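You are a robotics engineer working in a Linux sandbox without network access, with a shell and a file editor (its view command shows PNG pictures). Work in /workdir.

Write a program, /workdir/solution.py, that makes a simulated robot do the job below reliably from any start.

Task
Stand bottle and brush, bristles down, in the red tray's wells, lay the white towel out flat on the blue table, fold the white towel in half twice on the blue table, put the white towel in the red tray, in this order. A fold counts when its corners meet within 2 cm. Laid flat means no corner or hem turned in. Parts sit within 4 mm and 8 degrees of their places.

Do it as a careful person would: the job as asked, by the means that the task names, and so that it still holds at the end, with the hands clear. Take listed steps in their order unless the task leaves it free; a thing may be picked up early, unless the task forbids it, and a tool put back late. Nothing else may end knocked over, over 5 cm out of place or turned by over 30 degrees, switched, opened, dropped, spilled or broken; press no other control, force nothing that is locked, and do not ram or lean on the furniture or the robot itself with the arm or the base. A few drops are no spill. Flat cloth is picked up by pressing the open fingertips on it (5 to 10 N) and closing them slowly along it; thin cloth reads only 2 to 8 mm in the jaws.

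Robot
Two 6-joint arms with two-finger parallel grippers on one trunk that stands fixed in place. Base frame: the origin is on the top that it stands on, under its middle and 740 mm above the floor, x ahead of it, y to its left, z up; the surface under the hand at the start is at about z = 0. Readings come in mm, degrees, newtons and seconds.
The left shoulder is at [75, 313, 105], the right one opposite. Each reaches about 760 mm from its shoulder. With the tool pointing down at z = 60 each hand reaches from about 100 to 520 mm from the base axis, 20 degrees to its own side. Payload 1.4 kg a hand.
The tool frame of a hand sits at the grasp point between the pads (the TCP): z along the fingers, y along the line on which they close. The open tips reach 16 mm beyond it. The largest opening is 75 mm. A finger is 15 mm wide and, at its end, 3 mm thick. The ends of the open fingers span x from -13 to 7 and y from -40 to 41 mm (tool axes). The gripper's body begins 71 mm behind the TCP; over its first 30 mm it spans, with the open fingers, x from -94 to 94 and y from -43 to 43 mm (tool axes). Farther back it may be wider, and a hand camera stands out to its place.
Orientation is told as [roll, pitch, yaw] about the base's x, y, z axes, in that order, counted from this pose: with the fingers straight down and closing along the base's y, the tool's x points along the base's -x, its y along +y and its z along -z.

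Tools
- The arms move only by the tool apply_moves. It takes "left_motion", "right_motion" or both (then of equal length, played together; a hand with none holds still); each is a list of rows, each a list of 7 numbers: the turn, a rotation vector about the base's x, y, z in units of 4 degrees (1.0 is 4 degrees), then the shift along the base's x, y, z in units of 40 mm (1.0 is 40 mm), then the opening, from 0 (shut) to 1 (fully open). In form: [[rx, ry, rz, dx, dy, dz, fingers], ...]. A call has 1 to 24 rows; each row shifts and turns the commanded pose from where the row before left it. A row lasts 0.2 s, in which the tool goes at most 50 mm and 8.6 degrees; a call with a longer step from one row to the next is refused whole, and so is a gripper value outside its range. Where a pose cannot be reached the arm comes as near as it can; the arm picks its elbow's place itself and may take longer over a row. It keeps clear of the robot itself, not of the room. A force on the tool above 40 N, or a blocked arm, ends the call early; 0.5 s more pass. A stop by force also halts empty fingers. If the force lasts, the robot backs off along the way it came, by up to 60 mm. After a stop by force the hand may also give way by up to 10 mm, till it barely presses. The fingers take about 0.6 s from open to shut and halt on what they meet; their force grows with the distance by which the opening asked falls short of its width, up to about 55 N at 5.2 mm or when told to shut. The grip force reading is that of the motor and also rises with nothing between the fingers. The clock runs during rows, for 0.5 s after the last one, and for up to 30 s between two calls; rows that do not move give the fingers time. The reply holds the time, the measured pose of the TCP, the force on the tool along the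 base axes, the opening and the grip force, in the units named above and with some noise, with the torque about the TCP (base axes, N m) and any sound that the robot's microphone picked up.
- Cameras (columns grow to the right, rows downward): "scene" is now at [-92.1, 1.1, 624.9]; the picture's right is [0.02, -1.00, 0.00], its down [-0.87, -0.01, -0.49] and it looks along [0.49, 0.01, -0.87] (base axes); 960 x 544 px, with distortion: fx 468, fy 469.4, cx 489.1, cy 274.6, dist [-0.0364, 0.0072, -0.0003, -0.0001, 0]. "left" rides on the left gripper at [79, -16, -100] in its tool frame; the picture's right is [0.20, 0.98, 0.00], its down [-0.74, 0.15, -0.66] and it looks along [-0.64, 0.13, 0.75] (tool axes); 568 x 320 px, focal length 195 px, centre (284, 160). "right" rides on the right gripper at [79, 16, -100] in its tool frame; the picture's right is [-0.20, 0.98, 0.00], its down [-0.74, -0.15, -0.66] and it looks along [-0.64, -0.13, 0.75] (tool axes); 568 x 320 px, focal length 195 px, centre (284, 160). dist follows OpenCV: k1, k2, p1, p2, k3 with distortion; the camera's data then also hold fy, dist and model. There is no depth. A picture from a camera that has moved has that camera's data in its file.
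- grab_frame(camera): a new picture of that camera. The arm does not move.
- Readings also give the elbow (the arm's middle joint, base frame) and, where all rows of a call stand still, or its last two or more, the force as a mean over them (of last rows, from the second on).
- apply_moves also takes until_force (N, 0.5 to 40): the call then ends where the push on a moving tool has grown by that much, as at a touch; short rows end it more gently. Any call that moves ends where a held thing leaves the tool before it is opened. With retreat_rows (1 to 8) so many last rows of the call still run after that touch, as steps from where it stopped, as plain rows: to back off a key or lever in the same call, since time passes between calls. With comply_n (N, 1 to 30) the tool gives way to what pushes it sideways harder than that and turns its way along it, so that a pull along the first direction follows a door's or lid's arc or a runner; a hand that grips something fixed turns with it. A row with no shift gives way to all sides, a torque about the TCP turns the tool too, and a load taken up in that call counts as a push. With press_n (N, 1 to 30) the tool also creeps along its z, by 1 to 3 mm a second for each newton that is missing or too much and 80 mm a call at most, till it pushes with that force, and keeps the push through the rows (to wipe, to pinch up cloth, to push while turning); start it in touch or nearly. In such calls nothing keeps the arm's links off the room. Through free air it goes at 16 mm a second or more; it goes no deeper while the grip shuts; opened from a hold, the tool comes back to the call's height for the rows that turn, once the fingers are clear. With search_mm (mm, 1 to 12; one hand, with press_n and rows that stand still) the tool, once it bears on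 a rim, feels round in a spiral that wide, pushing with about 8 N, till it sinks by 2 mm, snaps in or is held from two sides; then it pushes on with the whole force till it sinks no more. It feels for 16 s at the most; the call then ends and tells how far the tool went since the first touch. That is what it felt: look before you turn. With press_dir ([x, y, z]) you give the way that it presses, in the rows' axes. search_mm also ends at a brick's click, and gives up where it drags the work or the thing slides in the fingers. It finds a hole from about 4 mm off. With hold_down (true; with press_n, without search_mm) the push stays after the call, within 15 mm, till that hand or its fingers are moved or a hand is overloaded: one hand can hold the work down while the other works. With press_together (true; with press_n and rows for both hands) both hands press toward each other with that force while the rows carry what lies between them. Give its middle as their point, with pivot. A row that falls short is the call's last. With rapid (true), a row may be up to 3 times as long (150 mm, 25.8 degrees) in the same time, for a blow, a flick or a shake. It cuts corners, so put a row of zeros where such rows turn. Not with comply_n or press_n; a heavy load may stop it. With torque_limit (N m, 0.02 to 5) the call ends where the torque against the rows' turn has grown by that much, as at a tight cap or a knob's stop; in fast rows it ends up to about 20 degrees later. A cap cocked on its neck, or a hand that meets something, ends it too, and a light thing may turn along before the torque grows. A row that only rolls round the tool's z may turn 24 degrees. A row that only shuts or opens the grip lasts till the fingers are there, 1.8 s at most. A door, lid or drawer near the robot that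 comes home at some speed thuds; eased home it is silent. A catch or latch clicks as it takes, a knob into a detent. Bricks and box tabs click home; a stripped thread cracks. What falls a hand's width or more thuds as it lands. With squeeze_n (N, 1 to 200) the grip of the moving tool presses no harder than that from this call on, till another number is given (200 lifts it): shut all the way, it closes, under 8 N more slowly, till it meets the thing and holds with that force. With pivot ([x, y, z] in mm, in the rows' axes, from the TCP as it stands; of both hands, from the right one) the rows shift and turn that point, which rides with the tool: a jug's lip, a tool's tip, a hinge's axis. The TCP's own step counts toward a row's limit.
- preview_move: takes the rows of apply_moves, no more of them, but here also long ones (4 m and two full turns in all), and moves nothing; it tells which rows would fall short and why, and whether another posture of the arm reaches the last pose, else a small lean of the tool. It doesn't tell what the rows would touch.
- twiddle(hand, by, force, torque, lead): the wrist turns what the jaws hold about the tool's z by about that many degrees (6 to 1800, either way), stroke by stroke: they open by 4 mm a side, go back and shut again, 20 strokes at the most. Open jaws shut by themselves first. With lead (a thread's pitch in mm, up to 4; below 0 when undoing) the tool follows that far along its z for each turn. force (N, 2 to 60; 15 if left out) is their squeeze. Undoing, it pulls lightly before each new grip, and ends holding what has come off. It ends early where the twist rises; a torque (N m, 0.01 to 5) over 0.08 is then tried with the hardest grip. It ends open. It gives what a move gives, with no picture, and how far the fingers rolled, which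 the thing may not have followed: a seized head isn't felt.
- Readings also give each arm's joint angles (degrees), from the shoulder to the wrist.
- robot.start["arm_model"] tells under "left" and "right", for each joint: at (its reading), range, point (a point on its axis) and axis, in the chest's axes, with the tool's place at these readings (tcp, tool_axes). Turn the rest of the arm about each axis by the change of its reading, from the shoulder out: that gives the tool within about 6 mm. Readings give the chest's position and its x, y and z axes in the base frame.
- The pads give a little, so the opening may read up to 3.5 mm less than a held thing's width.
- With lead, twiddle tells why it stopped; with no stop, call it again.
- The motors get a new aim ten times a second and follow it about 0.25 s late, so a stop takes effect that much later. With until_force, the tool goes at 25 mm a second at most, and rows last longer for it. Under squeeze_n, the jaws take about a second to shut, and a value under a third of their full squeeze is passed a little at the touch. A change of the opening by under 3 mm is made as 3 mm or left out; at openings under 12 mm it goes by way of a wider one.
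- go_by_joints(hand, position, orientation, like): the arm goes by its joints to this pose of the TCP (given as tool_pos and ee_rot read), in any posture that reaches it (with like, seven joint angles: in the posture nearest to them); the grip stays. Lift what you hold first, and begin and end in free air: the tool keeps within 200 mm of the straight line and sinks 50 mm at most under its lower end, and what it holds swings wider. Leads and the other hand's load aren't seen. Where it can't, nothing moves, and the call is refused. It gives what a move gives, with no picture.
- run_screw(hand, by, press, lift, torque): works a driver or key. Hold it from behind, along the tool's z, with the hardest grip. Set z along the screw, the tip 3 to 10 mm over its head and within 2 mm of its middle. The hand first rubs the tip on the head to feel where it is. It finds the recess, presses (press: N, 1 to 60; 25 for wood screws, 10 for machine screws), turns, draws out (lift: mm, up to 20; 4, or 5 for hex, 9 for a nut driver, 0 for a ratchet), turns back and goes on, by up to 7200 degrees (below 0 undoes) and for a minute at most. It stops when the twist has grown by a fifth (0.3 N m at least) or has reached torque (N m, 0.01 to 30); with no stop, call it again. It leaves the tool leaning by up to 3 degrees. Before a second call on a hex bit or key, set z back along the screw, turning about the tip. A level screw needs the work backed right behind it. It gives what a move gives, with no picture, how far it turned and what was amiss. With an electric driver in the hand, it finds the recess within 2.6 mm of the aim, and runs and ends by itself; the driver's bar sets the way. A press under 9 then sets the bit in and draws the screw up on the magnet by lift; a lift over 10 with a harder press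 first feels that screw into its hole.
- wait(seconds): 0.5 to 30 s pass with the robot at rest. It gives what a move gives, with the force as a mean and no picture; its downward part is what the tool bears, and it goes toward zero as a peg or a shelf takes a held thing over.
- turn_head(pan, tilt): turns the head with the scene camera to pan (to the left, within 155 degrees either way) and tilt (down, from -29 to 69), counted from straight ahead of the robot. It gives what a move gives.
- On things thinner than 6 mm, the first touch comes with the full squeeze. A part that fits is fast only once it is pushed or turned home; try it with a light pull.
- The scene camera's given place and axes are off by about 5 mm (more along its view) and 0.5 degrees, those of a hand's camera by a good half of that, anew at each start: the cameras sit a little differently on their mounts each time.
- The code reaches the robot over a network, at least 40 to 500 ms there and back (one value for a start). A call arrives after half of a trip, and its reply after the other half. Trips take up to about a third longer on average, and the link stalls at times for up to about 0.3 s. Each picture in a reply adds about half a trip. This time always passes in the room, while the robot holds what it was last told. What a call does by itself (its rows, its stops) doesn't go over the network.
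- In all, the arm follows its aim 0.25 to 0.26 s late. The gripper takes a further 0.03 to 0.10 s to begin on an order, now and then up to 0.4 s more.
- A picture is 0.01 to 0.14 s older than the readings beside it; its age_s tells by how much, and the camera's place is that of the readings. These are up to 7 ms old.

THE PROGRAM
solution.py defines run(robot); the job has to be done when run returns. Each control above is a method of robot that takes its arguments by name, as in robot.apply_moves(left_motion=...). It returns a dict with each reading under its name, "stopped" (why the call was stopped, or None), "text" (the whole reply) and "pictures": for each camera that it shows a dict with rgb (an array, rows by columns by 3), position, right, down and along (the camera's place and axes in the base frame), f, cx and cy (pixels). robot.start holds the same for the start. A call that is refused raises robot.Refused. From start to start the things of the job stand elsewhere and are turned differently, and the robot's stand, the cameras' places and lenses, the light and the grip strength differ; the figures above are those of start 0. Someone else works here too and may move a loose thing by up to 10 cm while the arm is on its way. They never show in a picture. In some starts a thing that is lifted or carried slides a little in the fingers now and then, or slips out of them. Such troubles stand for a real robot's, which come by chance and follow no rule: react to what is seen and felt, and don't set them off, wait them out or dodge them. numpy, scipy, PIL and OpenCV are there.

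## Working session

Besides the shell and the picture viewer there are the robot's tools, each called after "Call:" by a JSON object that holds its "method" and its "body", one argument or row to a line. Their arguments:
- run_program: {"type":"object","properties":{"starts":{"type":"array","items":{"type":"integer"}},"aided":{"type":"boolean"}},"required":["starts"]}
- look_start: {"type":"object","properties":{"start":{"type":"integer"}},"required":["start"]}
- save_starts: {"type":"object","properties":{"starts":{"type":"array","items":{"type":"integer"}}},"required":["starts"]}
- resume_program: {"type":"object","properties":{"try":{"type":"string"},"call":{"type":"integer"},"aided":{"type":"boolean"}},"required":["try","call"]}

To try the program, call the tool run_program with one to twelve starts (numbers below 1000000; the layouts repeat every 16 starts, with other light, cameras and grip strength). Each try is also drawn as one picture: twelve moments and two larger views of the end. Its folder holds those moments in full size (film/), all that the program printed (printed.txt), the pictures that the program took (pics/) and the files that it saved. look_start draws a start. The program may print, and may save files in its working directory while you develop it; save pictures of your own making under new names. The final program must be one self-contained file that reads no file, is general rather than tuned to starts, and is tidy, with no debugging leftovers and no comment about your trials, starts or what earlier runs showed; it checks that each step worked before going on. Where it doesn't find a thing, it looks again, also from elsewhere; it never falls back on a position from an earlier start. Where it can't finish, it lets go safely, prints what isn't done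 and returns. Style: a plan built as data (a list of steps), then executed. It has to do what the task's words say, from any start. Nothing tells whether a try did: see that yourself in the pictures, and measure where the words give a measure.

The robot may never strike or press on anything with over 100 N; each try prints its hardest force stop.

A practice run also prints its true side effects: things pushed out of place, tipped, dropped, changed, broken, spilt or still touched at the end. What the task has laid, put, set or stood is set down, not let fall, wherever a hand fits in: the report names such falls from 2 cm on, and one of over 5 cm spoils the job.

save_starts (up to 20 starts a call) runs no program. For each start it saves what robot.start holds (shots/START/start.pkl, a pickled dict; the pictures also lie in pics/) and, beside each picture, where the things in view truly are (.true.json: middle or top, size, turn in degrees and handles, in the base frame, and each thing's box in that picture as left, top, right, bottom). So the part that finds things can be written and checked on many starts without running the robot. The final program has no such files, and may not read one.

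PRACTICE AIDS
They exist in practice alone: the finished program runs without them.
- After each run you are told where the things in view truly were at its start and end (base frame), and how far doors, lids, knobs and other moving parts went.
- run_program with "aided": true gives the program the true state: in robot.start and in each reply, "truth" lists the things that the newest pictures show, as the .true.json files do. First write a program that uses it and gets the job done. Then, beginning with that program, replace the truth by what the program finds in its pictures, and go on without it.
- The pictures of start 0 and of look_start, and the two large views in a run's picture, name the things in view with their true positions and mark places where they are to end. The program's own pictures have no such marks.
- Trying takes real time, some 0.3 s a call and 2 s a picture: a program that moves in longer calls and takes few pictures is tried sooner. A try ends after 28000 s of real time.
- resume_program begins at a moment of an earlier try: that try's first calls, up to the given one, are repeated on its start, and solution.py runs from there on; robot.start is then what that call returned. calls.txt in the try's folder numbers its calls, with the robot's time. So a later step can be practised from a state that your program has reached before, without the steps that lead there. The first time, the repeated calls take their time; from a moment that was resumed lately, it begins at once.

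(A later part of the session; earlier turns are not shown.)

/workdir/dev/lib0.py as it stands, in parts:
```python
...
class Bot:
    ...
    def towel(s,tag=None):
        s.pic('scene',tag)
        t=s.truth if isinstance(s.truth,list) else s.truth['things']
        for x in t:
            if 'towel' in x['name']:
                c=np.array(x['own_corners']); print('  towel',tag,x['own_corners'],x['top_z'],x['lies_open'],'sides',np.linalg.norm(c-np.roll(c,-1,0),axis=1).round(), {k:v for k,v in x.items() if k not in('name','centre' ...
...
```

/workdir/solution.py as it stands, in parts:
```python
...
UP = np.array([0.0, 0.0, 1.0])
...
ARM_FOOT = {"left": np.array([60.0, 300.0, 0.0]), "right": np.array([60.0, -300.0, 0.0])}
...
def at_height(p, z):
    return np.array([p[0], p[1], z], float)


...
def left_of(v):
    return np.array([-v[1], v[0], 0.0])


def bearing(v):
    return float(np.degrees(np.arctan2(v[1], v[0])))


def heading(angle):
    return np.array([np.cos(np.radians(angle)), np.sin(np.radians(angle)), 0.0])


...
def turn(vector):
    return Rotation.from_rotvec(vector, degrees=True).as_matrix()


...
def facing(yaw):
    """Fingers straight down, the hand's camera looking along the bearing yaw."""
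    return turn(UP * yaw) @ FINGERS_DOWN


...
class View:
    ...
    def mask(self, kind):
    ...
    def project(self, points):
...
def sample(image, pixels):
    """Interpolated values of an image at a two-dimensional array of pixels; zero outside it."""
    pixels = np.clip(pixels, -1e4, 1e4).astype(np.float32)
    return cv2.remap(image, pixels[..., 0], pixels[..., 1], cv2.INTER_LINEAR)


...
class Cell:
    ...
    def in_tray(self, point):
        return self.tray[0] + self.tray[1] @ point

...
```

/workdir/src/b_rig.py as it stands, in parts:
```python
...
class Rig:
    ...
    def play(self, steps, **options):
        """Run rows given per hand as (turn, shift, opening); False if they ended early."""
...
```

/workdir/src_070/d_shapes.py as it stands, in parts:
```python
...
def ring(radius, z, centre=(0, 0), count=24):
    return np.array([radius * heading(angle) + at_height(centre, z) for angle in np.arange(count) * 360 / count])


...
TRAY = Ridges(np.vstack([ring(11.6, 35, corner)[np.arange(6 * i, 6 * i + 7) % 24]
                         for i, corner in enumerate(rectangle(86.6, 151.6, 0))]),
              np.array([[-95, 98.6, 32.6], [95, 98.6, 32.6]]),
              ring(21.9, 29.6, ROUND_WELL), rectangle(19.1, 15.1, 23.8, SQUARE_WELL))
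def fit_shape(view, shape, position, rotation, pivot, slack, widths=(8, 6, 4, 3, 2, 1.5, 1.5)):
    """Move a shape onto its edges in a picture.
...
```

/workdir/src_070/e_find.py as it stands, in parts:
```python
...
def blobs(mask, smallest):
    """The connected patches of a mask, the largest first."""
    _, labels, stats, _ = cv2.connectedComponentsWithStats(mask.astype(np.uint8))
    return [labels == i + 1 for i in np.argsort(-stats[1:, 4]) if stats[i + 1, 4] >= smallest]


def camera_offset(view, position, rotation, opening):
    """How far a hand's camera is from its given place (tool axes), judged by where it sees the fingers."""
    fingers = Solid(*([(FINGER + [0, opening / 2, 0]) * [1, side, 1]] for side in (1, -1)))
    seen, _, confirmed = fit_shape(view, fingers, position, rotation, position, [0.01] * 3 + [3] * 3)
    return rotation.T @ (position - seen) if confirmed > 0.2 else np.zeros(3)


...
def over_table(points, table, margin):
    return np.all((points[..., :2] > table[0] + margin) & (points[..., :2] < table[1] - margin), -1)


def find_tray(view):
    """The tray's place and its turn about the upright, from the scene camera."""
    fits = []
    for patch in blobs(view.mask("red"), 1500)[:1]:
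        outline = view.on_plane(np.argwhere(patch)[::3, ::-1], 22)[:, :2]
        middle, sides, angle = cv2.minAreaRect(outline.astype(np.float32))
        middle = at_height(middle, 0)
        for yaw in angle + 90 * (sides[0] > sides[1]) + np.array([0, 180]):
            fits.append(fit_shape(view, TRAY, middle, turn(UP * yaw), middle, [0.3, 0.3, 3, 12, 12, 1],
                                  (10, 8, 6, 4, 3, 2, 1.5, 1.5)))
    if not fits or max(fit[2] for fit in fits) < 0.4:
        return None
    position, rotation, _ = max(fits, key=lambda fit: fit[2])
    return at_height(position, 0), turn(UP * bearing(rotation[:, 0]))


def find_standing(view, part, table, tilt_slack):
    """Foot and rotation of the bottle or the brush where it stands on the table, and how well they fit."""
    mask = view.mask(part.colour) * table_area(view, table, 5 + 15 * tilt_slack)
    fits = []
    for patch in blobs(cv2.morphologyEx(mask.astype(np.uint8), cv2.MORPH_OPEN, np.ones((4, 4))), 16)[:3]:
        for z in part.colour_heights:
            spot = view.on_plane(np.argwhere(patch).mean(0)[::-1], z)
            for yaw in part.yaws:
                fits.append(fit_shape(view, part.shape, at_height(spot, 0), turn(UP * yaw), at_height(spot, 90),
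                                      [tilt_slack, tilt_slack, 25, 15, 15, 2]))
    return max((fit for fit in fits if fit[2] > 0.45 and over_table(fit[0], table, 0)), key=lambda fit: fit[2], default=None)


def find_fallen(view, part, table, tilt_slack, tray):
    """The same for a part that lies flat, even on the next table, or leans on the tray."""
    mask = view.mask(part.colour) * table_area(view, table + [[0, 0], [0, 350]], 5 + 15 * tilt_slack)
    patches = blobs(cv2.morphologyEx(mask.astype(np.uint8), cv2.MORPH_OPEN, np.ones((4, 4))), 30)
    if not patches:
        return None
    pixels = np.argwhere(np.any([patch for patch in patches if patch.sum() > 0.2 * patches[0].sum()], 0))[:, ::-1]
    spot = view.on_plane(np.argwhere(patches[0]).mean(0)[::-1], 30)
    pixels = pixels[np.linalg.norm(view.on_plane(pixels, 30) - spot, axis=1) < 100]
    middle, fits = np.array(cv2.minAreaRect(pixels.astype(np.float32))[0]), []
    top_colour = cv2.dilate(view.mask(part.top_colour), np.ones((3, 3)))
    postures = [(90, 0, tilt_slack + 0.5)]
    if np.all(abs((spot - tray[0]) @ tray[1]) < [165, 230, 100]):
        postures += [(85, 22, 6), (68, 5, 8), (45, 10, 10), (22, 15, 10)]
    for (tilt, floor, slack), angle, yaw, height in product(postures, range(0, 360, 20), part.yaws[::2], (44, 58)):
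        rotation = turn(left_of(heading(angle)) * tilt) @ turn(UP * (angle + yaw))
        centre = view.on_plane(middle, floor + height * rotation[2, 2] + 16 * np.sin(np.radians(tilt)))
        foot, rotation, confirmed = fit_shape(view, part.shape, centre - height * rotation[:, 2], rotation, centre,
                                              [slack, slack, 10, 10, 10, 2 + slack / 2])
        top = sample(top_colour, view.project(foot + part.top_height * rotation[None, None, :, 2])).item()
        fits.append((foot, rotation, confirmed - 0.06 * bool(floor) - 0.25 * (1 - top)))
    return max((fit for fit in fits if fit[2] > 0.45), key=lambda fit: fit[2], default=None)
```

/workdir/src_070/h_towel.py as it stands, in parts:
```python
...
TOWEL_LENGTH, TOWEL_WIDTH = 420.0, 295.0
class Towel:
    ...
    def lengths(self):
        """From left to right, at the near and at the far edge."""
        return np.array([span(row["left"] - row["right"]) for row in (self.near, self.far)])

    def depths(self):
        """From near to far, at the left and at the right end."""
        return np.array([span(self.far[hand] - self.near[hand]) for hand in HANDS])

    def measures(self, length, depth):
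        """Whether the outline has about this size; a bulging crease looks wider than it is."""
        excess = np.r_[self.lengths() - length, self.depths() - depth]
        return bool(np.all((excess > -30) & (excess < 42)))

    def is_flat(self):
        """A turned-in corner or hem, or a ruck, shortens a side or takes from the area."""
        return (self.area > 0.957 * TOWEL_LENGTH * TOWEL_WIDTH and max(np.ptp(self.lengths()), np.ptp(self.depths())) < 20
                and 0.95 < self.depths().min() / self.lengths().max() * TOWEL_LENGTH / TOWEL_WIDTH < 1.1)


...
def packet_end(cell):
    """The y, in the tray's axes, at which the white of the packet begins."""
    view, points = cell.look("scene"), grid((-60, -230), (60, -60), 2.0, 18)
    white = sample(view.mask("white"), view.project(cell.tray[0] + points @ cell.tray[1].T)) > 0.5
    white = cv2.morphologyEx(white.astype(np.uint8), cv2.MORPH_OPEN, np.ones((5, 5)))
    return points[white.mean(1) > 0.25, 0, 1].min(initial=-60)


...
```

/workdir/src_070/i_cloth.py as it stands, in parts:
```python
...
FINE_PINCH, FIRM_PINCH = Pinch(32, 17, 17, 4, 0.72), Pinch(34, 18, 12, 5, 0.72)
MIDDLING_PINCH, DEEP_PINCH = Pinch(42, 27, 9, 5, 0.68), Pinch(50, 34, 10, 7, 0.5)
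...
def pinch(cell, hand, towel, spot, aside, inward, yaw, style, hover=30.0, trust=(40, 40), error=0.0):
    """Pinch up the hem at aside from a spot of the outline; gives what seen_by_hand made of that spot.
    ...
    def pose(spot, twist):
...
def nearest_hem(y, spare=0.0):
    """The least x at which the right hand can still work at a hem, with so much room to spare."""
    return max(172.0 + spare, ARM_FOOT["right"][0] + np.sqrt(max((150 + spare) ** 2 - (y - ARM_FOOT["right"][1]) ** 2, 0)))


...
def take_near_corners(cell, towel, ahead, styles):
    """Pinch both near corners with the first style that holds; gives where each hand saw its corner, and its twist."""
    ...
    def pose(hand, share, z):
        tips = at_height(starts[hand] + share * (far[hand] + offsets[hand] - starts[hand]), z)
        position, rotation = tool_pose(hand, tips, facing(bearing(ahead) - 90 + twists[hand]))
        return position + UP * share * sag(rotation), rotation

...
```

```bash
cd /workdir; grep -n -A40 "STEP stow" runs/071_start147/notes.txt | cut -c1-330; awk '$1>385' runs/071_start147/trace.txt | cut -c1-200; cat dev/sum.py
```

```text
132: 382.1 STEP stow_towel
133- 382.1 look 045 scene  [[333, -432, 9], [334, -430, 3], [332, -437, 20], [326, -446, 8]] top 32.0 open 0.28
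134- 392.6 look 046 scene  [[333, -432, 9], [334, -430, 3], [332, -437, 20], [326, -446, 8]] top 32.0 open 0.28
135- 392.6 still there 0.0
136- 402.2 under L [297.8, -230.6, 56.5] [-65.3, -1.4, -2.5] F[-1.6, 5.4, 2.5] o54.0 g0.1 
137- 403.2 CUT L [297.3, -232.5, 56.7] [-65.4, -1.6, -2.6] F[0.2, -0.9, 0.4] o50.2 g0.1 stopped in row 1 (left hand): the force on the tool passed i
138- 405.6 crease L [295.7, -230.2, 66.4] [-64.2, -0.7, -2.6] F[0.4, -0.4, -2.3] o6.5 g56.6 
139- 413.0 raised L [275.0, 112.1, 147.9] [-31.6, -0.9, -0.6] F[2.7, -0.9, -0.1] o6.0 g56.8 
140- 416.4 look 047 scene  [[336, 75, 12], [336, 79, 7], [345, 78, 24], [338, 70, 17]] top 59.0 open 0.26
141- 416.4 more 14.0
142- 418.1 look 048 scene  [[336, 85, 12], [336, 90, 7], [345, 89, 24], [338, 81, 18]] top 55.0 open 0.26
143- 418.1 more 18.0
144- 419.6 stowed L [270.7, 262.8, 44.1] [11.8, -0.1, 0.2] F[-1.0, -0.7, -1.1] o5.5 g57.5 
145- 423.0 CHECK put the towel in the tray
146- 427.4 look 049 scene  [[337, 105, 12], [337, 110, 7], [346, 108, 24], [339, 100, 17]] top 50.0 open 0.27
147- 427.4 in tray [ -73.6 -126.4    5. ] [ 93.2 110.2   5. ]
148- 427.4 STEP end
 391.6 L [288.6, -200.5, 67.0] [-63.4, -0.6, -3.6] o54.2 rows 34   [[333, -432, 9], [334, -430, 3], [332, -437, 20], [326, -446, 8]] top 32.0
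 392.6 L [287.9, -200.3, 56.9] [-63.5, -0.6, -3.6] o54.2 rows 1   [[333, -432, 9], [334, -430, 3], [332, -437, 20], [326, -446, 8]] top 32.0
 394.6 L [287.8, -202.2, 54.7] [-66.0, -0.9, -4.8] o54.0 rows 4 {'until_force': 12}  [[333, -432, 9], [334, -430, 3], [332, -437, 20], [326, -446, 8]] top 32.0
 396.7 L [287.9, -202.2, 54.6] [-66.2, -0.9, -4.9] o54.0 rows 7 {'press_n': 4, 'press_dir': [0, 0, -1]}  [[333, -432, 9], [334, -430, 3], [332, -437, 20], [326, -446, 8]] top 32.0
 397.7 L [288.0, -202.2, 55.6] [-66.2, -0.9, -4.9] o54.0 rows 1   [[333, -432, 9], [334, -430, 3], [332, -437, 20], [326, -446, 8]] top 32.0
 399.0 L [295.4, -215.5, 55.9] [-65.5, -0.9, -3.1] o54.0 rows 3   [[333, -432, 9], [334, -430, 3], [332, -437, 20], [326, -446, 8]] top 32.0
 400.6 L [295.0, -216.9, 56.0] [-65.6, -1.1, -3.0] o54.0 rows 4 {'press_n': 2, 'press_dir': [0, 0, -1]}  [[333, -432, 9], [334, -430, 3], [332, -437, 20], [326, -446, 8]] top 32.0
 402.2 L [297.8, -230.6, 56.5] [-65.3, -1.4, -2.5] o54.0 rows 4   [[333, -432, 9], [334, -430, 3], [332, -437, 20], [326, -446, 8]] top 32.0
 403.2 L [297.3, -232.5, 56.7] [-65.4, -1.6, -2.6] o50.2 rows 12   [[333, -432, 9], [334, -430, 3], [332, -437, 20], [326, -446, 8]] top 32.0
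 404.7 L [295.8, -230.4, 55.2] [-64.3, -0.8, -2.6] o6.5 rows 1   [[335, -429, 8], [336, -427, 3], [336, -432, 20], [330, -441, 9]] top 37.0
 405.6 L [295.7, -230.2, 66.4] [-64.2, -0.7, -2.6] o6.5 rows 1   [[335, -428, 8], [337, -425, 3], [337, -430, 20], [331, -439, 9]] top 46.0
 413.0 L [275.0, 112.1, 147.9] [-31.6, -0.9, -0.6] o6.0 rows 29   [[343, -20, 8], [344, -16, 3], [346, -25, 17], [341, -31, 6]] top 138.0 tray [265.0, 200.0]
 416.4 L [269.6, 237.4, 50.8] [-1.9, -0.3, 0.2] o5.8 rows 13   [[336, 75, 12], [336, 79, 7], [345, 78, 24], [338, 70, 17]] top 59.0 tray [265.0, 200.0]
 418.1 L [268.9, 249.1, 41.8] [6.6, 0.2, 0.3] o5.8 rows 2   [[336, 85, 12], [336, 90, 7], [345, 89, 24], [338, 81, 18]] top 55.0 tray [265.0, 200.0]
 419.6 L [270.7, 262.8, 44.1] [11.8, -0.1, 0.2] o5.5 rows 2   [[337, 105, 12], [337, 109, 7], [346, 108, 24], [339, 100, 17]] top 54.0 tray [265.0, 200.0]
 420.8 L [269.6, 270.1, 45.0] [14.3, 0.2, 0.0] o35.5 rows 1   [[337, 105, 12], [337, 110, 7], [346, 108, 24], [339, 100, 17]] top 50.0 tray [265.0, 200.0]
 423.0 L [268.7, 244.6, 132.3] [15.0, 1.2, -0.1] o35.5 rows 7   [[337, 105, 12], [337, 110, 7], [346, 108, 24], [339, 100, 17]] top 50.0 tray [265.0, 200.0]
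 427.4 L [49.0, 644.1, 193.8] [0.2, -13.1, 92.6] o35.5 rows 18   [[337, 105, 12], [337, 110, 7], [346, 108, 24], [339, 100, 17]] top 50.0
import sys,re,glob,ast,numpy as np
np.set_printoptions(suppress=True,precision=0,linewidth=200)
def I(v): return ','.join(str(int(round(x))) for x in np.ravel(v))
def load(d):
    steps=[]; 
    for l in open(d+'/notes.txt'):
        if 'STEP' in l: steps.append([l.split('STEP')[1].strip(),[]])
        elif steps: steps[-1][1].append(l)
    return steps
def cs(l):
    m=re.search(r'(\[\[.*\]\]) top (\S+) open (\S+)',l)
    return (np.array(ast.literal_eval(m.group(1)),float),float(m.group(2)),float(m.group(3))) if m else None
def looks(ls): return [cs(l) for l in ls if ' scene' in l and cs(l)]
def spread(c): return max(np.hypot(*(a-b)[:2]) for a in c for b in c)
def opens(ls,tag): return [x for l in ls if tag in l for x in re.findall(r' o(\d\S*)',l)]
run=sys.argv[1]; want=sys.argv[2] if len(sys.argv)>2 else 'flat,f1,f2'
for d in sorted(glob.glob(f'/workdir/runs/{run}_start*'),key=lambda d:int(d.split('start')[1])):
    st=load(d); o=[d.split('start')[1].rjust(3)]
    for k,(n,ls) in enumerate(st):
        if n in('<lambda>','end') or not looks(ls): continue
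        c,top,op=looks(ls)[-1]
        if 'flat' in want and n=='flatten_towel':
            ar=[l.split()[-2:] for l in ls if ' flat ' in l]
            o.append(f"{'lay' if any('laid' in l for l in ls) else 'smo' if any('slid' in l for l in ls) else '???'} {'/'.join(opens(ls,'laid'))} open{op} {ar[0][0][0] if ar else ''} top{top:.0f} nr{I(c[0,:2])} nl{I(c[3,:2])}|")
        if 'f1' in want and n=='fold_away' and any(' over ' in l for l in ls):
            L=looks(ls); ov=L[-2][0]; lean=re.findall(r'\[[^]]*\]',[l for l in ls if ' over' in l][0])[1]
            o.append(f"F1 o{'/'.join(opens(ls,'over'))} over L{I(ov[3]-ov[2])} R{I(ov[0]-ov[1])} => L({I(c[3]-c[2])}) R({I(c[0]-c[1])}) bot L{I((c-ov)[2,:2])} R{I((c-ov)[1,:2])} lean {I(ast.literal_eval(lean)[:2])}|")
        if 'f2' in want and n=='draw_strip': o.append(f"D L({I((c[3]-c[2])[:2])}) R({I((c[0]-c[1])[:2])}) c2 {I(c[2,:2])} c1 {I(c[1,:2])}|")
        if 'f2' in want and n in('fold_across','stow_towel'):
            o.append(''.join(l.split()[1][0]+l.split()[2]+' ' for l in ls if l.split()[1] in('grip','top','beyond'))+f"{'F2' if 'fold' in n else 'ST'} o{'/'.join(opens(ls,'pinched')+opens(ls,'crease'))} c0({I((c[0]-c[1])[:2])}) c2({I((c[2]-c[1])[:2])}) c3({I((c[3]-c[1])[:2])}) S{spread(c):.0f}"+(f" c1 {I(c[1])}" if 'stow' in n else '')+'|')
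    pr=open(d+'/printed.txt').read().strip().replace('\n','; ')
    print(' '.join(o),pr[:300] if 'f2' in want else '')
```

```bash
cd /workdir; cat dev/f2opt.py; python3 dev/f2opt.py "('071',-2,9,0.4)"; diff <(sed -n '/^def fold_across/,/^def scoop/p' src/i_cloth.py) <(sed -n '/^def fold_across/,/^def scoop/p' src_051/i_cloth.py); diff <(sed -n '/^def fold_across/,/^def scoop/p' src/i_cloth.py) <(sed -n '/^def fold_across/,/^def scoop/p' runs/049_start*/solution.py | head -50) | head -40; for r in 047 048 049; do python3 dev/sum.py $r f2 | cut -c1-190; done
```

```text
exec(open('/workdir/dev/f2.py').read().split('for run in')[0])
import re,itertools,sys
R=[]
RUNS=(('048',-4,14,0),('049',-6.5,9,0),('051',-5,9,0))+tuple(eval(a) for a in sys.argv[1:])
for run,ox,oy,kk in RUNS:
  for d in sorted(glob.glob(f'/workdir/runs/{run}_start*'),key=lambda d:int(d.split('start')[1])):
    S=load(d); f2=[ls for n,ls in S if n=='fold_across']
    if len(f2)!=1 or not any(' over ' in l for l in f2[0]): continue
    ls=f2[0]; L=[c[0] for c in looks(ls)]
    if not L: continue
    a,b=L[0],L[-1]
    o=[1,0,3,2] if a[1][2]<a[0][2] else [0,1,2,3]
    hs=[l for l in ls if 'hand sees' in l]; e=[vecs(l)[1][:2] for l in hs]
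    diff=e[0][0]-e[1][0]-e[2][0]
    st=[ls for n,ls in S if n=='stow_towel']; E=[c[0] for c in looks(st[-1])][-1] if st else b
    rel=(b[o]-b[o[0]])[:,:2].astype(float); rele=(E[o]-E[o[0]])[:,:2].astype(float)
    print(run,d.split('start')[1].rjust(3),rel[1:].astype(int).tolist(),rele[1:].astype(int).tolist(),round(diff,1))
    base=np.array([[0,0],[0,0],[1,1],[1,1]])*[-ox+kk*diff,-oy]
    R.append((rel+base,rele+base,diff))
def sp(c): return max(np.linalg.norm(p-q) for p,q in itertools.combinations(c,2))
res=[]
for ox in range(-8,5):
  for oy in range(0,16):
    for k in (0,0.3,0.5,0.7):
      s=np.array([[sp(c+np.array([[0,0],[0,0],[1,1],[1,1]])*[ox-k*df,oy]) for c in (a,b)] for a,b,df in R])
      res.append((np.mean(1/(1+np.exp(-(s.max(1)-20)/2.5))),ox,oy,k,s.mean(0).round(1),s.max(0).round(1)))
res.sort(key=lambda r:r[0])
for r in res[:8]: print(r)
print([r for r in res if r[1:4]==(-5,9,0)])
048 111 [[-1, -1], [0, 16], [-4, 14]] [[-2, -4], [0, 18], [2, 15]] 3.9
048 112 [[3, -5], [-4, -1], [-2, 8]] [[1, -8], [0, -4], [2, 4]] -0.7
048 114 [[8, 2], [-4, 2], [-3, 12]] [[4, 3], [-7, 8], [-1, 21]] 1.8
048 115 [[-5, -2], [-11, -5], [-1, 2]] [[-8, -6], [-3, 4], [6, 13]] -17.0
048 116 [[0, -3], [-2, -8], [1, 3]] [[1, -2], [6, 5], [9, 16]] 1.6
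048 117 [[3, -8], [-1, -10], [-1, 0]] [[2, -8], [3, -6], [4, 1]] 0.3
048 118 [[3, -6], [5, -2], [-2, 6]] [[1, -7], [6, 2], [2, 9]] 8.1
048 119 [[-3, -8], [0, -2], [0, 5]] [[0, -9], [4, -2], [7, 12]] 6.3
048 123 [[-11, -6], [-6, 0], [-17, 3]] [[-15, -10], [-5, 5], [-8, 6]] 6.3
049  34 [[4, -1], [-12, -8], [-5, 4]] [[1, -1], [-12, -3], [-1, 10]] -2.0
049  55 [[0, -3], [-6, -11], [-9, 0]] [[-1, -6], [-3, -10], [-4, 1]] 3.1
049  57 [[5, -4], [6, -3], [0, 7]] [[0, -6], [1, -3], [0, 7]] 0.0
049  63 [[-4, -8], [-4, 0], [-12, 3]] [[-3, -13], [-6, -5], [-9, -3]] 0.0
049  82 [[2, 0], [-14, -10], [-10, 1]] [[-1, 0], [-14, 1], [-4, 15]] 3.3
049  86 [[-2, -5], [-7, -8], [-11, -3]] [[-3, -9], [-5, -6], [-6, -2]] -2.7
049  96 [[-1, -7], [-6, -11], [-10, -2]] [[-2, -6], [-4, -3], [-6, 6]] -0.6
049 113 [[-1, -4], [-13, -12], [-10, -4]] [[-3, -6], [-11, -11], [-7, -5]] -11.3
049 118 [[4, -4], [5, -2], [-3, 4]] [[1, -6], [3, -2], [-1, 2]] 6.8
049 121 [[0, -2], [-9, -12], [-6, -4]] [[-1, -4], [-7, -6], [-2, 5]] -1.0
049 123 [[4, -4], [-2, -7], [-7, 7]] [[1, -5], [-3, -4], [-3, 8]] 12.3
049 126 [[0, -4], [-3, -8], [-2, 2]] [[-2, -5], [-1, -3], [2, 3]] 3.1
051 201 [[3, -3], [-6, -2], [-11, 4]] [[3, -3], [-6, -2], [-10, 5]] 5.4
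051 202 [[1, -3], [-17, -19], [-17, -10]] [[0, -8], [-12, -20], [-14, -16]] -25.6
051 203 [[-1, 6], [-7, -9], [-4, -7]] [[-4, 3], [-3, -10], [1, -6]] 1.9
051 207 [[-1, -5], [5, 4], [-5, 4]] [[-3, -6], [3, 5], [1, 7]] 6.7
071 140 [[-4, -4], [-4, -6], [-8, -1]] [[-5, -5], [-2, -3], [3, 9]] -0.1
071 141 [[-1, -3], [-6, -9], [-13, -6]] [[-2, -8], [-1, -6], [-7, -7]] 0.4
071 142 [[-1, -6], [3, 2], [-2, 7]] [[-1, -9], [3, 4], [0, 6]] 5.1
071 143 [[-9, -6], [-4, 3], [-8, 4]] [[-10, -5], [-4, 9], [-2, 8]] -1.2
071 144 [[-1, -5], [0, -7], [-1, -2]] [[-2, -8], [3, -3], [3, -2]] -4.8
071 145 [[-4, -2], [-15, -11], [-5, -2]] [[-3, 13], [-15, 15], [4, 27]] -6.7
071 146 [[5, -5], [-5, -11], [-4, -2]] [[-1, -9], [-9, -13], [-5, -3]] 11.0
071 147 [[-1, -2], [-8, -16], [-2, -7]] [[0, -5], [2, -10], [9, -2]] -21.7
071 148 [[-4, -1], [-13, -6], [-9, 1]] [[-3, -1], [-12, 0], [-1, 8]] 0.1
071 149 [[5, -1], [-9, -2], [-6, 6]] [[3, -1], [-6, 1], [1, 10]] -1.3
071 150 [[-2, -6], [-2, -8], [-4, -4]] [[-5, -8], [-4, -7], [-3, -7]] -0.4
071 151 [[1, 0], [-6, -11], [-1, 7]] [[2, -1], [-1, -7], [2, 7]] 8.4
(np.float64(0.17676997975689016), -1, 8, 0.5, array([13., 14.]), array([20., 29.]))
(np.float64(0.1769105114487474), -1, 8, 0.3, array([13., 14.]), array([21., 26.]))
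(np.float64(0.17740623368992584), -2, 8, 0.3, array([13., 14.]), array([21., 26.]))
(np.float64(0.17821246361741017), -2, 9, 0.3, array([13., 14.]), array([20., 27.]))
(np.float64(0.17864549107582534), 0, 8, 0.5, array([13., 14.]), array([20., 30.]))
(np.float64(0.17886111178178601), -1, 9, 0.3, array([13., 14.]), array([20., 27.]))
(np.float64(0.17926091005799263), -1, 9, 0.5, array([13., 14.]), array([19., 29.]))
(np.float64(0.17954138023885116), 0, 8, 0.3, array([13., 14.]), array([20., 26.]))
[(np.float64(0.20406447731668473), -5, 9, 0, array([14., 14.]), array([26., 27.]))]
23,24c23,24
<     end_error, last_twist = sight("right", 40)
<     target, last_twist = middles["right"] + end_error - 2 * ahead - 9 * across + 26 * UP, last_twist - 7
---
>     error, last_twist = sight("right", 40)
>     target, last_twist = middles["right"] + error - 5 * ahead - 9 * across + 26 * UP, last_twist - 7
33c33
<     target = target + ahead * (0.6 * lean + 0.4 * (source - middles["left"] - end_error) @ ahead)
---
>     target = target + 0.6 * lean * ahead
23,24c23,24
<     end_error, last_twist = sight("right", 40)
<     target, last_twist = middles["right"] + end_error - 2 * ahead - 9 * across + 26 * UP, last_twist - 7
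---
>     error, last_twist = sight("right", 40)
>     target, last_twist = middles["right"] + error - 6.5 * ahead - 9 * across + 26 * UP, last_twist - 7
27c27
<     NOTE('dry', beyond, rig.fingertips('right') - target)  #D
---
>     NOTE('dry', beyond, rig.fingertips('right') - target)
33,34c33,34
<     target = target + ahead * (0.6 * lean + 0.4 * (source - middles["left"] - end_error) @ ahead)
<     NOTE('held', start - source); cell.look('scene')  #D
---
>     target = target + 0.6 * lean * ahead
>     NOTE('held', start - source); cell.look('scene')
41c41
<     SHOW('short', ['right']); cell.look('scene'); cell.look('right')  #D
---
>     SHOW('short', ['right']); cell.look('scene'); cell.look('right')
44,45c44,45
<     with suppress(Trouble): NOTE('beyond', end_beyond_fingers(cell, across))  #D
<     SHOW('over', ['right']); NOTE('tips', rig.fingertips('right'), target); cell.look('right'); cell.look('scene')  #D
---
>     with suppress(Trouble): NOTE('beyond', end_beyond_fingers(cell, across))
>     SHOW('over', ['right']); NOTE('tips', rig.fingertips('right'), target); cell.look('right'); cell.look('scene')
 96 D L(5,-9) R(3,-2) c2 329,-14 c1 319,-435| g1 b22.5 b25.0 bNone F2 o4.2 c0(6,-3) c2(-10,-19) c3(-6,-30) S31| stand the bottle in its well: the bottle was stopped on its way; check failed:
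 99 D L(-5,-13) R(0,-5) c2 350,-16 c1 324,-437| g0 b10.0 b8.0 F2 o4.0 c0(0,-5) c2(-16,-5) c3(-19,-18) S26| ST o c0(0,-5) c2(-16,-5) c3(-19,-18) S26 c1 338,-420,3| t135 ST o8.0 c0(-1,-4) c2(-
101 D L(-16,-7) R(-4,-2) c2 341,-73 c1 326,-491| g0 b11.0 b10.0 b7.5 F2 o4.1 c0(-3,-1) c2(-3,-3) c3(-19,-16) S25| t135 ST o8.9 c0(-4,-1) c2(8,-2) c3(-11,-12) S21 c1 330,27,7| 
103 D L(5,-9) R(3,-4) c2 340,-119 c1 322,-540| g0 b18.0 b23.0 b16.0 bNone F2 o4.1 c0(4,-4) c2(4,-4) c3(9,-16) S18| t135 ST o8.8 c0(1,-7) c2(12,-4) c3(15,-11) S19 c1 328,-13,7| 
104 D L(-2,-5) R(0,0) c2 340,-118 c1 320,-539| g1 b17.0 b13.5 b13.0 b12.5 F2 o4.3 c0(1,0) c2(-4,6) c3(-8,-7) S14| t135 ST o9.0 c0(0,-1) c2(3,9) c3(0,-2) S11 c1 323,-17,7| check failed: lay t
106 D L(-2,-9) R(-4,0) c2 339,-13 c1 330,-434| g0 b10.5 b9.0 F2 o4.2 c0(-6,-2) c2(-25,-9) c3(-32,-34) S47| t135 ST o7.8 c0(-3,2) c2(-13,-8) c3(-9,-23) S26 c1 339,80,7| 
107 D L(6,-10) R(0,2) c2 331,-71 c1 321,-493| g1 b18.5 b15.0 b15.5 b16.0 F2 o6.2 c0(0,1) c2(-12,-19) c3(-4,-29) S30| check failed: lay the towel out flat; check failed: fold the towel in hal
109 D L(11,-15) R(-5,-1) c2 329,-18 c1 331,-439| g1 b8.5 F2 o6.2 c0(-6,-2) c2(-27,-10) c3(-15,-17) S29| check failed: lay the towel out flat; check failed: fold the towel in half again; lay 
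110 D L(0,-10) R(1,-7) c2 350,32 c1 331,-387| g0 b13.5 b15.0 b15.0 b12.5 F2 o4.2 c0(2,-7) c2(-3,-8) c3(-5,-21) S22| t120 ST o7.8 c0(0,-9) c2(3,-14) c3(2,-20) S20 c1 317,135,7| check failed: 
111 stand the brush in its well: the brush does not go into its well; check failed: stand the brush in its well; stand the brush in its well: the brush is not to be seen; check failed: stand
120 D L(2,-8) R(3,-5) c2 330,-112 c1 321,-531| g0 b12.5 b9.5 b8.5 F2 o4.7 c0(4,-5) c2(-2,0) c3(-1,-12) S12| t120 ST o8.6 c0(4,-6) c2(4,-3) c3(9,-11) S14 c1 334,-8,7| 
127 D L(0,-17) R(-11,-4) c2 338,82 c1 331,-338| g1 b10.5 b9.0 F2 o4.5 c0(-9,-4) c2(-4,-15) c3(0,-15) S16| t135 ST o8.0 c0(-11,-7) c2(3,-14) c3(1,-11) S16 c1 333,184,7| check failed: lay the 
111 D L(1,-16) R(-4,0) c2 341,83 c1 338,-338| g0 b14.0 F2 o4.0 c0(-1,-1) c2(-4,14) c3(0,16) S17| ST o8.4 c0(-2,-4) c2(2,15) c3(0,18) S22 c1 349,163,7| check failed: lay the towel out flat
112 D L(0,-6) R(1,-3) c2 343,-14 c1 328,-433| g1 b16.0 F2 o6.6 c0(3,-5) c2(-2,8) c3(-4,-1) S14| ST o8.0 c0(1,-8) c2(2,4) c3(0,-4) S12 c1 327,76,7| 
113 stand the brush in its well: the tray is not where it was; check failed: stand the brush in its well; stand the brush in its well: the brush is no longer there; check failed: stand the b
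114 D L(-3,-4) R(5,3) c2 337,-23 c1 318,-443| g0 b14.5 F2 o7.7 c0(8,2) c2(-3,12) c3(-4,2) S15| ST o8.0 c0(4,3) c2(-1,21) c3(-7,8) S21 c1 321,51,7| check failed: lay the towel out flat
115 D L(4,5) R(5,1) c2 343,-22 c1 328,-437| g0 b14.0 F2 o5.9 c0(5,2) c2(-6,-3) c3(4,4) S12| ST o8.8 c0(8,6) c2(5,10) c3(14,19) S24 c1 323,71,13| check failed: lay the towel out flat; check f
116 D L(1,-9) R(0,-3) c2 341,-19 c1 321,-438| g0 b12.0 F2 o4.1 c0(0,-3) c2(1,3) c3(-2,-8) S11| ST o8.5 c0(1,-2) c2(9,16) c3(6,5) S20 c1 320,77,7| check failed: lay the towel out flat
117 D L(1,-11) R(2,-8) c2 338,-66 c1 326,-483| g0 b9.5 F2 o4.1 c0(3,-8) c2(-1,0) c3(-1,-10) S10| ST o8.2 c0(2,-8) c2(4,1) c3(3,-6) S9 c1 316,22,8| 
118 D L(5,-7) R(0,-4) c2 336,-18 c1 326,-438| g0 b11.5 F2 o4.1 c0(3,-6) c2(-2,6) c3(5,-2) S13| ST o8.9 c0(1,-7) c2(2,9) c3(6,2) S16 c1 346,75,7| stand the bottle in its well: the bottle was 
119 D L(-2,-12) R(-2,-8) c2 345,-121 c1 327,-541| g1 b13.0 F2 o6.1 c0(-3,-8) c2(0,5) c3(0,-2) S13| ST o6.7 c0(0,-9) c2(7,12) c3(4,-2) S22 c1 334,-25,7| 
121 stand the brush in its well: the brush was stopped on its way; check failed: stand the brush in its well; stand the brush in its well: the brush is not to be seen; check failed: stand th
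123 D L(-11,14) R(10,5) c2 345,-77 c1 328,-490| g1 b17.0 F2 o3.9 c0(11,6) c2(5,6) c3(-6,9) S17| ST o8.5 c0(15,10) c2(10,15) c3(7,16) S18 c1 325,3,12| stand the bottle in its well: the bottle
126 stand the bottle in its well: the bottle was stopped on its way; check failed: stand the bottle in its well; stand the bottle in its well: the bottle is not to be seen; check failed: sta
 34 D L(-7,-7) R(2,0) c2 341,-21 c1 315,-441| b8.5 F2 o6.5 c0(4,-1) c2(-5,4) c3(-12,-8) S17| ST o8.2 c0(1,-1) c2(-1,10) c3(-12,-3) S17 c1 329,68,7| 
 55 D L(5,-6) R(-1,-3) c2 336,-119 c1 327,-539| b8.0 F2 o4.2 c0(0,-3) c2(-9,0) c3(-6,-11) S13| ST o7.6 c0(-1,-6) c2(-4,1) c3(-3,-10) S11 c1 338,-20,7| check failed: lay the towel out flat
 57 D L(2,-9) R(2,-3) c2 330,-19 c1 325,-440| b12.5 F2 o3.8 c0(5,-4) c2(0,7) c3(6,-3) S12| ST o8.7 c0(0,-6) c2(0,7) c3(1,-3) S13 c1 352,53,7| 
 63 D L(1,-11) R(-6,-7) c2 333,84 c1 335,-336| b7.0 F2 o4.5 c0(-4,-8) c2(-12,3) c3(-4,0) S14| ST o8.7 c0(-3,-13) c2(-9,-3) c3(-6,-5) S13 c1 356,186,7| 
 82 D L(-6,-6) R(0,0) c2 343,-22 c1 330,-442| b8.5 F2 o6.4 c0(2,0) c2(-10,1) c3(-14,-10) S19| ST o8.0 c0(-1,0) c2(-4,15) c3(-14,1) S17 c1 329,54,7| 
 86 D L(2,-11) R(-4,-6) c2 333,-16 c1 329,-436| b7.0 F2 o6.6 c0(-2,-5) c2(-11,-3) c3(-7,-8) S11| ST o8.2 c0(-3,-9) c2(-6,-2) c3(-5,-6) S9 c1 344,82,7| 
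 96 D L(4,-10) R(-2,-6) c2 333,-15 c1 327,-436| b10.5 F2 o3.8 c0(-1,-7) c2(-10,-2) c3(-6,-11) S13| ST o8.0 c0(-2,-6) c2(-6,6) c3(-4,-3) S13 c1 342,80,7| check failed: lay the towel out flat
113 D L(-2,-8) R(0,-5) c2 343,-18 c1 323,-438| b10.5 F2 o4.2 c0(-1,-4) c2(-10,-4) c3(-13,-12) S18| ST o8.7 c0(-3,-6) c2(-7,-5) c3(-11,-11) S16 c1 329,77,7| stand the brush in its well: the t
118 D L(3,-10) R(1,-3) c2 339,-20 c1 327,-441| b8.0 F2 o6.3 c0(4,-4) c2(-3,4) c3(5,-2) S11| ST o8.5 c0(1,-6) c2(-1,2) c3(3,-2) S8 c1 337,74,7| 
121 D L(-3,-7) R(-2,-2) c2 345,-16 c1 330,-437| b6.0 F2 o6.3 c0(0,-2) c2(-6,-4) c3(-9,-12) S15| ST o8.8 c0(-1,-4) c2(-2,5) c3(-7,-6) S12 c1 351,54,7| 
123 D L(2,-9) R(2,-4) c2 340,-61 c1 326,-482| b7.0 F2 o3.9 c0(4,-4) c2(-7,7) c3(-2,-7) S16| ST o7.1 c0(1,-5) c2(-3,8) c3(-3,-4) S14 c1 328,10,7| check failed: lay the towel out flat
126 D L(-3,-13) R(-1,-4) c2 348,33 c1 330,-388| b6.0 F2 o4.1 c0(0,-4) c2(-2,2) c3(-3,-8) S10| ST o8.4 c0(-2,-5) c2(2,3) c3(-1,-3) S9 c1 329,120,7| check failed: lay the towel out flat; fold 
```

```bash
cd /workdir; grep -v '#D$' -n src/*.py | awk -F: '{l=$0; sub(/^[^:]*:[^:]*:/,"",l); if (length(l)>120) print length(l)": "$0}'
```

```text
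122: src/b_rig.py:79:                paths[hand].append((ARM_FOOT[hand] + radius * heading(angle) + z * UP, facing(angle + roll) @ turn(tilt)))
122: src/d_shapes.py:76:FINGER = np.array([[7.7, 0, 10.4], [7.7, 2, 10.4], [-7.3, 0, 10.4], [4.7, 0, -45.6], [4.7, 17, -45.6], [-54.3, 0, -45.6]])
125: src/e_find.py:77:    return max((fit for fit in fits if fit[2] > 0.45 and over_table(fit[0], table, 0)), key=lambda fit: fit[2], default=None)
121: src/g_parts.py:11:    return np.array([[*(foot + UP * z), radius] for z, radius in ((18, 23), (45, 21), (70, 20), (part.height - 12, 13))])
121: src/g_parts.py:122:    guesses = [last] + [(cell.tray[0] + shift, cell.tray[1]) for shift in [*ring(12, 0, count=5), *ring(25, 0, count=8)]]
123: src/g_parts.py:123:    fits = [fit_shape(view, TRAY, *guess, cell.rig.position("left"), [4, 4, 4, 8, 8, 5], (14, 10, 8, 6, 4, 3, 2, 1.5, 1.5))
125: src/g_parts.py:191:    spot, away, yaw, most = ([-70, -125, 4], heading(0), 0, 70) if held[0, 2] < 0 else ([60, -125, 4], heading(-118), 62, 48)
123: src/g_parts.py:211:    """Take the part, upright; gives the part with the grip that holds it, and its foot and rotation in the tool's axes."""
123: src/g_parts.py:286:    seen, rotation, confirmed = fit_shape(view, part.shape, foot, cell.tray[1], foot, [2, 2, 2, 3, 3, 2], (3, 2, 1.5, 1.5))
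122: src/h_towel.py:51:        return (self.area > 0.957 * TOWEL_LENGTH * TOWEL_WIDTH and max(np.ptp(self.lengths()), np.ptp(self.depths())) < 20
124: src/h_towel.py:62:    bright = cv2.morphologyEx((sample(white, view.project(points)) > 0.5).astype(np.uint8), cv2.MORPH_OPEN, np.ones((5, 5)))
122: src/h_towel.py:63:    padded = cv2.morphologyEx(np.pad(bright, 20), cv2.MORPH_CLOSE, cv2.getStructuringElement(cv2.MORPH_ELLIPSE, (17, 17)))
123: src/h_towel.py:75:    arms = [point for hand in hands for point in np.linspace(ARM_FOOT[hand] + 105 * UP, cell.rig.now[hand + "_elbow"], 20)]
122: src/h_towel.py:101:    hem = sample(white, view.project(points)) * sample(view.mask("table") * (1 - white), view.project(points + 6 * ahead))
125: src/i_cloth.py:54:    spot = spot + sum(way * np.clip((seen - spot) @ way, -most, most) for way, most in zip((left_of(inward), inward), trust))
121: src/i_cloth.py:60:    closing = [(0 * UP, inward * 0.45 * style.gap / count, style.gap * (1 - row / count)) for row in range(1, count + 1)]
123: src/i_cloth.py:103:    return max(172.0 + spare, ARM_FOOT["right"][0] + np.sqrt(max((150 + spare) ** 2 - (y - ARM_FOOT["right"][1]) ** 2, 0)))
122: src/i_cloth.py:129:            pinch(cell, "left", towel, corner, 14 * left_of(short_edge), short_edge, bearing(short_edge) + 90, DEEP_PINCH)
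124: src/i_cloth.py:177:    stations = (60, 330), (0, 325), (5, 288), (45, 271), (103, 256), (148, 216), (203, 153), (256, 88), (296, 48), (328, 35)
126: src/i_cloth.py:238:    for hand, (near, twists[hand]) in take_near_corners(cell, towel, ahead, (FINE_PINCH, FIRM_PINCH, MIDDLING_PINCH)).items():
127: src/i_cloth.py:298:    return towel.measures(TOWEL_LENGTH, TOWEL_WIDTH / 2) and all(abs(end[0] - cell.tray[0][0]) < 24 for end in ends.values()) \
128: src/i_cloth.py:338:        return {"right": [pose(at_height(start + share * (target - start), z), twist + share * (last_twist - twist), tilt, lean)
130: src/i_cloth.py:366:    rig.play({"left": [(0 * UP, -1.2 * UP * (20 < opening < 46), opening) for opening in (*range(gap - 4, 20, -4), 14, 7, 0, 0)]})
```

```bash
cd /workdir; cp -r src src_071; python3 - <<'P'
def sub(f,a,b):
    s=open('src/'+f).read()
    assert s.count(a)==1,(f,a,s.count(a))
    open('src/'+f,'w').write(s.replace(a,b))
sub('b_rig.py','''                paths[hand].append((ARM_FOOT[hand] + radius * heading(angle) + z * UP, facing(angle + roll) @ turn(tilt)))
''','''                point = ARM_FOOT[hand] + radius * heading(angle) + z * UP
                paths[hand].append((point, facing(angle + roll) @ turn(tilt)))
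''')
sub('d_shapes.py','''FINGER = np.array([[7.7, 0, 10.4], [7.7, 2, 10.4], [-7.3, 0, 10.4], [4.7, 0, -45.6], [4.7, 17, -45.6], [-54.3, 0, -45.6]])
''','''FINGER = np.array([[7.7, 0, 10.4], [7.7, 2, 10.4], [-7.3, 0, 10.4],
                   [4.7, 0, -45.6], [4.7, 17, -45.6], [-54.3, 0, -45.6]])
''')
sub('e_find.py','''    return max((fit for fit in fits if fit[2] > 0.45 and over_table(fit[0], table, 0)), key=lambda fit: fit[2], default=None)
''','''    return best_fit(fit for fit in fits if over_table(fit[0], table, 0))
''')
sub('e_find.py','''    return max((fit for fit in fits if fit[2] > 0.45), key=lambda fit: fit[2], default=None)
''','''    return best_fit(fits)
''')
sub('e_find.py','''def camera_offset(''','''def despeckled(mask, size):
    return cv2.morphologyEx(mask.astype(np.uint8), cv2.MORPH_OPEN, np.ones((size, size)))


def best_fit(fits, least=0.45):
    """The fit that its picture confirms best, or None where none is good enough."""
    return max((fit for fit in fits if fit[2] > least), key=lambda fit: fit[2], default=None)


def camera_offset(''')
sub('e_find.py','''    if not fits or max(fit[2] for fit in fits) < 0.4:
        return None
    position, rotation, _ = max(fits, key=lambda fit: fit[2])
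    return at_height(position, 0), turn(UP * bearing(rotation[:, 0]))
''','''    best = best_fit(fits, 0.4)
    return best and (at_height(best[0], 0), turn(UP * bearing(best[1][:, 0])))
''')
sub('e_find.py','blobs(cv2.morphologyEx(mask.astype(np.uint8), cv2.MORPH_OPEN, np.ones((4, 4))), 16)','blobs(despeckled(mask, 4), 16)')
sub('e_find.py','blobs(cv2.morphologyEx(mask.astype(np.uint8), cv2.MORPH_OPEN, np.ones((4, 4))), 30)','blobs(despeckled(mask, 4), 30)')
sub('g_parts.py','''    return np.array([[*(foot + UP * z), radius] for z, radius in ((18, 23), (45, 21), (70, 20), (part.height - 12, 13))])
''','''    sizes = (18, 23), (45, 21), (70, 20), (part.height - 12, 13)
    return np.array([[*(foot + UP * z), radius] for z, radius in sizes])
''')
sub('g_parts.py','''    guesses = [last] + [(cell.tray[0] + shift, cell.tray[1]) for shift in [*ring(12, 0, count=5), *ring(25, 0, count=8)]]
    fits = [fit_shape(view, TRAY, *guess, cell.rig.position("left"), [4, 4, 4, 8, 8, 5], (14, 10, 8, 6, 4, 3, 2, 1.5, 1.5))
            for guess in guesses]
''','''    shifts = np.vstack([ring(12, 0, count=5), ring(25, 0, count=8)])
    guesses = [last] + [(cell.tray[0] + shift, cell.tray[1]) for shift in shifts]
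    fits = [fit_shape(view, TRAY, *guess, cell.rig.position("left"), [4, 4, 4, 8, 8, 5],
                      (14, 10, 8, 6, 4, 3, 2, 1.5, 1.5)) for guess in guesses]
''')
sub('g_parts.py','''    spot, away, yaw, most = ([-70, -125, 4], heading(0), 0, 70) if held[0, 2] < 0 else ([60, -125, 4], heading(-118), 62, 48)
    foot = cell.in_tray(spot)
''','''    if held[0, 2] < 0:
        foot, away, yaw, most = cell.in_tray([-70, -125, 4]), heading(0), 0, 70
    else:
        foot, away, yaw, most = cell.in_tray([60, -125, 4]), heading(-118), 62, 48
''')
sub('g_parts.py','''    """Take the part, upright; gives the part with the grip that holds it, and its foot and rotation in the tool's axes."""''',
'''    """Take the part, upright; gives it with the grip that holds it, and its foot and rotation in the tool's axes."""''')
sub('g_parts.py','''    seen, rotation, confirmed = fit_shape(view, part.shape, foot, cell.tray[1], foot, [2, 2, 2, 3, 3, 2], (3, 2, 1.5, 1.5))
''','''    seen, rotation, confirmed = fit_shape(view, part.shape, foot, cell.tray[1], foot,
                                          [2, 2, 2, 3, 3, 2], (3, 2, 1.5, 1.5))
''')
sub('h_towel.py','''        return (self.area > 0.957 * TOWEL_LENGTH * TOWEL_WIDTH and max(np.ptp(self.lengths()), np.ptp(self.depths())) < 20
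                and 0.95 < self.depths().min() / self.lengths().max() * TOWEL_LENGTH / TOWEL_WIDTH < 1.1)
''','''        lengths, depths = self.lengths(), self.depths()
        return (self.area > 0.957 * TOWEL_LENGTH * TOWEL_WIDTH and max(np.ptp(lengths), np.ptp(depths)) < 20
                and 0.95 < depths.min() / lengths.max() * TOWEL_LENGTH / TOWEL_WIDTH < 1.1)
''')
sub('h_towel.py','''    bright = cv2.morphologyEx((sample(white, view.project(points)) > 0.5).astype(np.uint8), cv2.MORPH_OPEN, np.ones((5, 5)))
    padded = cv2.morphologyEx(np.pad(bright, 20), cv2.MORPH_CLOSE, cv2.getStructuringElement(cv2.MORPH_ELLIPSE, (17, 17)))
''','''    bright = np.pad(despeckled(sample(white, view.project(points)) > 0.5, 5), 20)
    padded = cv2.morphologyEx(bright, cv2.MORPH_CLOSE, cv2.getStructuringElement(cv2.MORPH_ELLIPSE, (17, 17)))
''')
sub('h_towel.py','''    arms = [point for hand in hands for point in np.linspace(ARM_FOOT[hand] + 105 * UP, cell.rig.now[hand + "_elbow"], 20)]
''','''    arms = [point for hand in hands
            for point in np.linspace(ARM_FOOT[hand] + 105 * UP, cell.rig.now[hand + "_elbow"], 20)]
''')
sub('h_towel.py','''    white = sample(view.mask("white"), view.project(cell.tray[0] + points @ cell.tray[1].T)) > 0.5
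    white = cv2.morphologyEx(white.astype(np.uint8), cv2.MORPH_OPEN, np.ones((5, 5)))
''','''    white = despeckled(sample(view.mask("white"), view.project(cell.tray[0] + points @ cell.tray[1].T)) > 0.5, 5)
''')
sub('h_towel.py','''    hem = sample(white, view.project(points)) * sample(view.mask("table") * (1 - white), view.project(points + 6 * ahead))
    patches = blobs(cv2.morphologyEx((hem > 0.5).astype(np.uint8), cv2.MORPH_OPEN, np.ones((3, 3))), 150)
''','''    bare_beyond = sample(view.mask("table") * (1 - white), view.project(points + 6 * ahead))
    patches = blobs(despeckled(sample(white, view.project(points)) * bare_beyond > 0.5, 3), 150)
''')
sub('i_cloth.py','''    spot = spot + sum(way * np.clip((seen - spot) @ way, -most, most) for way, most in zip((left_of(inward), inward), trust))
''','''    spot = spot + sum(way * np.clip((seen - spot) @ way, -most, most)
                      for way, most in zip((left_of(inward), inward), trust))
''')
sub('i_cloth.py','''    closing = [(0 * UP, inward * 0.45 * style.gap / count, style.gap * (1 - row / count)) for row in range(1, count + 1)]
''','''    closing = [(0 * UP, inward * 0.45 * style.gap / count, style.gap * (1 - row / count))
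               for row in range(1, count + 1)]
''')
sub('i_cloth.py','''    return max(172.0 + spare, ARM_FOOT["right"][0] + np.sqrt(max((150 + spare) ** 2 - (y - ARM_FOOT["right"][1]) ** 2, 0)))
''','''    foot_x, foot_y, _ = ARM_FOOT["right"]
    return max(172.0 + spare, foot_x + np.sqrt(max((150 + spare) ** 2 - (y - foot_y) ** 2, 0)))
''')
sub('i_cloth.py','''            pinch(cell, "left", towel, corner, 14 * left_of(short_edge), short_edge, bearing(short_edge) + 90, DEEP_PINCH)
''','''            pinch(cell, "left", towel, corner, 14 * left_of(short_edge), short_edge, bearing(short_edge) + 90,
                  DEEP_PINCH)
''')
sub('i_cloth.py','''    stations = (60, 330), (0, 325), (5, 288), (45, 271), (103, 256), (148, 216), (203, 153), (256, 88), (296, 48), (328, 35)
''','''    stations = ((60, 330), (0, 325), (5, 288), (45, 271), (103, 256),
                (148, 216), (203, 153), (256, 88), (296, 48), (328, 35))
''')
sub('i_cloth.py','''    for hand, (near, twists[hand]) in take_near_corners(cell, towel, ahead, (FINE_PINCH, FIRM_PINCH, MIDDLING_PINCH)).items():
''','''    sightings = take_near_corners(cell, towel, ahead, (FINE_PINCH, FIRM_PINCH, MIDDLING_PINCH))
    for hand, (near, twists[hand]) in sightings.items():
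''')
sub('i_cloth.py','''    return towel.measures(TOWEL_LENGTH, TOWEL_WIDTH / 2) and all(abs(end[0] - cell.tray[0][0]) < 24 for end in ends.values()) \\
        and ends["left"][1] < cell.in_tray([0, -165, 0])[1] - 36 and over_table(towel.outline, cell.table, 0).all()
''','''    return (towel.measures(TOWEL_LENGTH, TOWEL_WIDTH / 2) and over_table(towel.outline, cell.table, 0).all()
            and all(abs(end[0] - cell.tray[0][0]) < 24 for end in ends.values())
            and ends["left"][1] < cell.in_tray([0, -165, 0])[1] - 36)
''')
sub('i_cloth.py','''    return towel.is_flat() and over_table(towel.outline, cell.table, 3).all() and abs(bearing(towel.ahead)) < 5 \\
        and towel.near["left"][1] < cell.in_tray([0, -165, 0])[1] - 18 \\
        and towel.near["right"][0] > nearest_hem(towel.near["right"][1], 6)
''','''    return (towel.is_flat() and over_table(towel.outline, cell.table, 3).all() and abs(bearing(towel.ahead)) < 5
            and towel.near["left"][1] < cell.in_tray([0, -165, 0])[1] - 18
            and towel.near["right"][0] > nearest_hem(towel.near["right"][1], 6))
''')
sub('i_cloth.py','''        return {"right": [pose(at_height(start + share * (target - start), z), twist + share * (last_twist - twist), tilt, lean)
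                          for share, z, tilt in stations]}
''','''        return {"right": [pose(at_height(start + share * (target - start), z), twist + share * (last_twist - twist),
                               tilt, lean) for share, z, tilt in stations]}
''')
sub('i_cloth.py','''    rig.play({"left": [(0 * UP, -1.2 * UP * (20 < opening < 46), opening) for opening in (*range(gap - 4, 20, -4), 14, 7, 0, 0)]})
''','''    openings = *range(gap - 4, 20, -4), 14, 7, 0, 0
    rig.play({"left": [(0 * UP, -1.2 * UP * (20 < opening < 46), opening) for opening in openings]})
''')
P
bash dev/final.sh; awk 'length>120' solution.py; cat dev/lastscenes.py
```

```text
 1554  9528 77002 solution.py
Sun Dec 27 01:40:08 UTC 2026
import sys,glob,cv2,numpy as np
# usage: run starts... -> scenes before fold 1, after fold 1, after fold 2, in the tray (of an unaided run)
run=sys.argv[1]; rows=[]
for s in sys.argv[2:]:
    fs=sorted(glob.glob(f'/workdir/runs/{run}_start{s}/pics/*_scene.png')); row=[]
    for i in (-13,-11,-5,-1):
        f=fs[i]; im=cv2.imread(f); im=(im[150:400,480:860] if i!=-1 else im[150:400,230:610]).copy()
        cv2.putText(im,f'{s} {f[-13:-10]}',(4,14),0,.5,(0,255,255),1); row.append(im)
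    rows.append(np.hstack(row))
cv2.imwrite('/tmp/a.png',np.vstack(rows))
python3.13: No module named pyflakes
```

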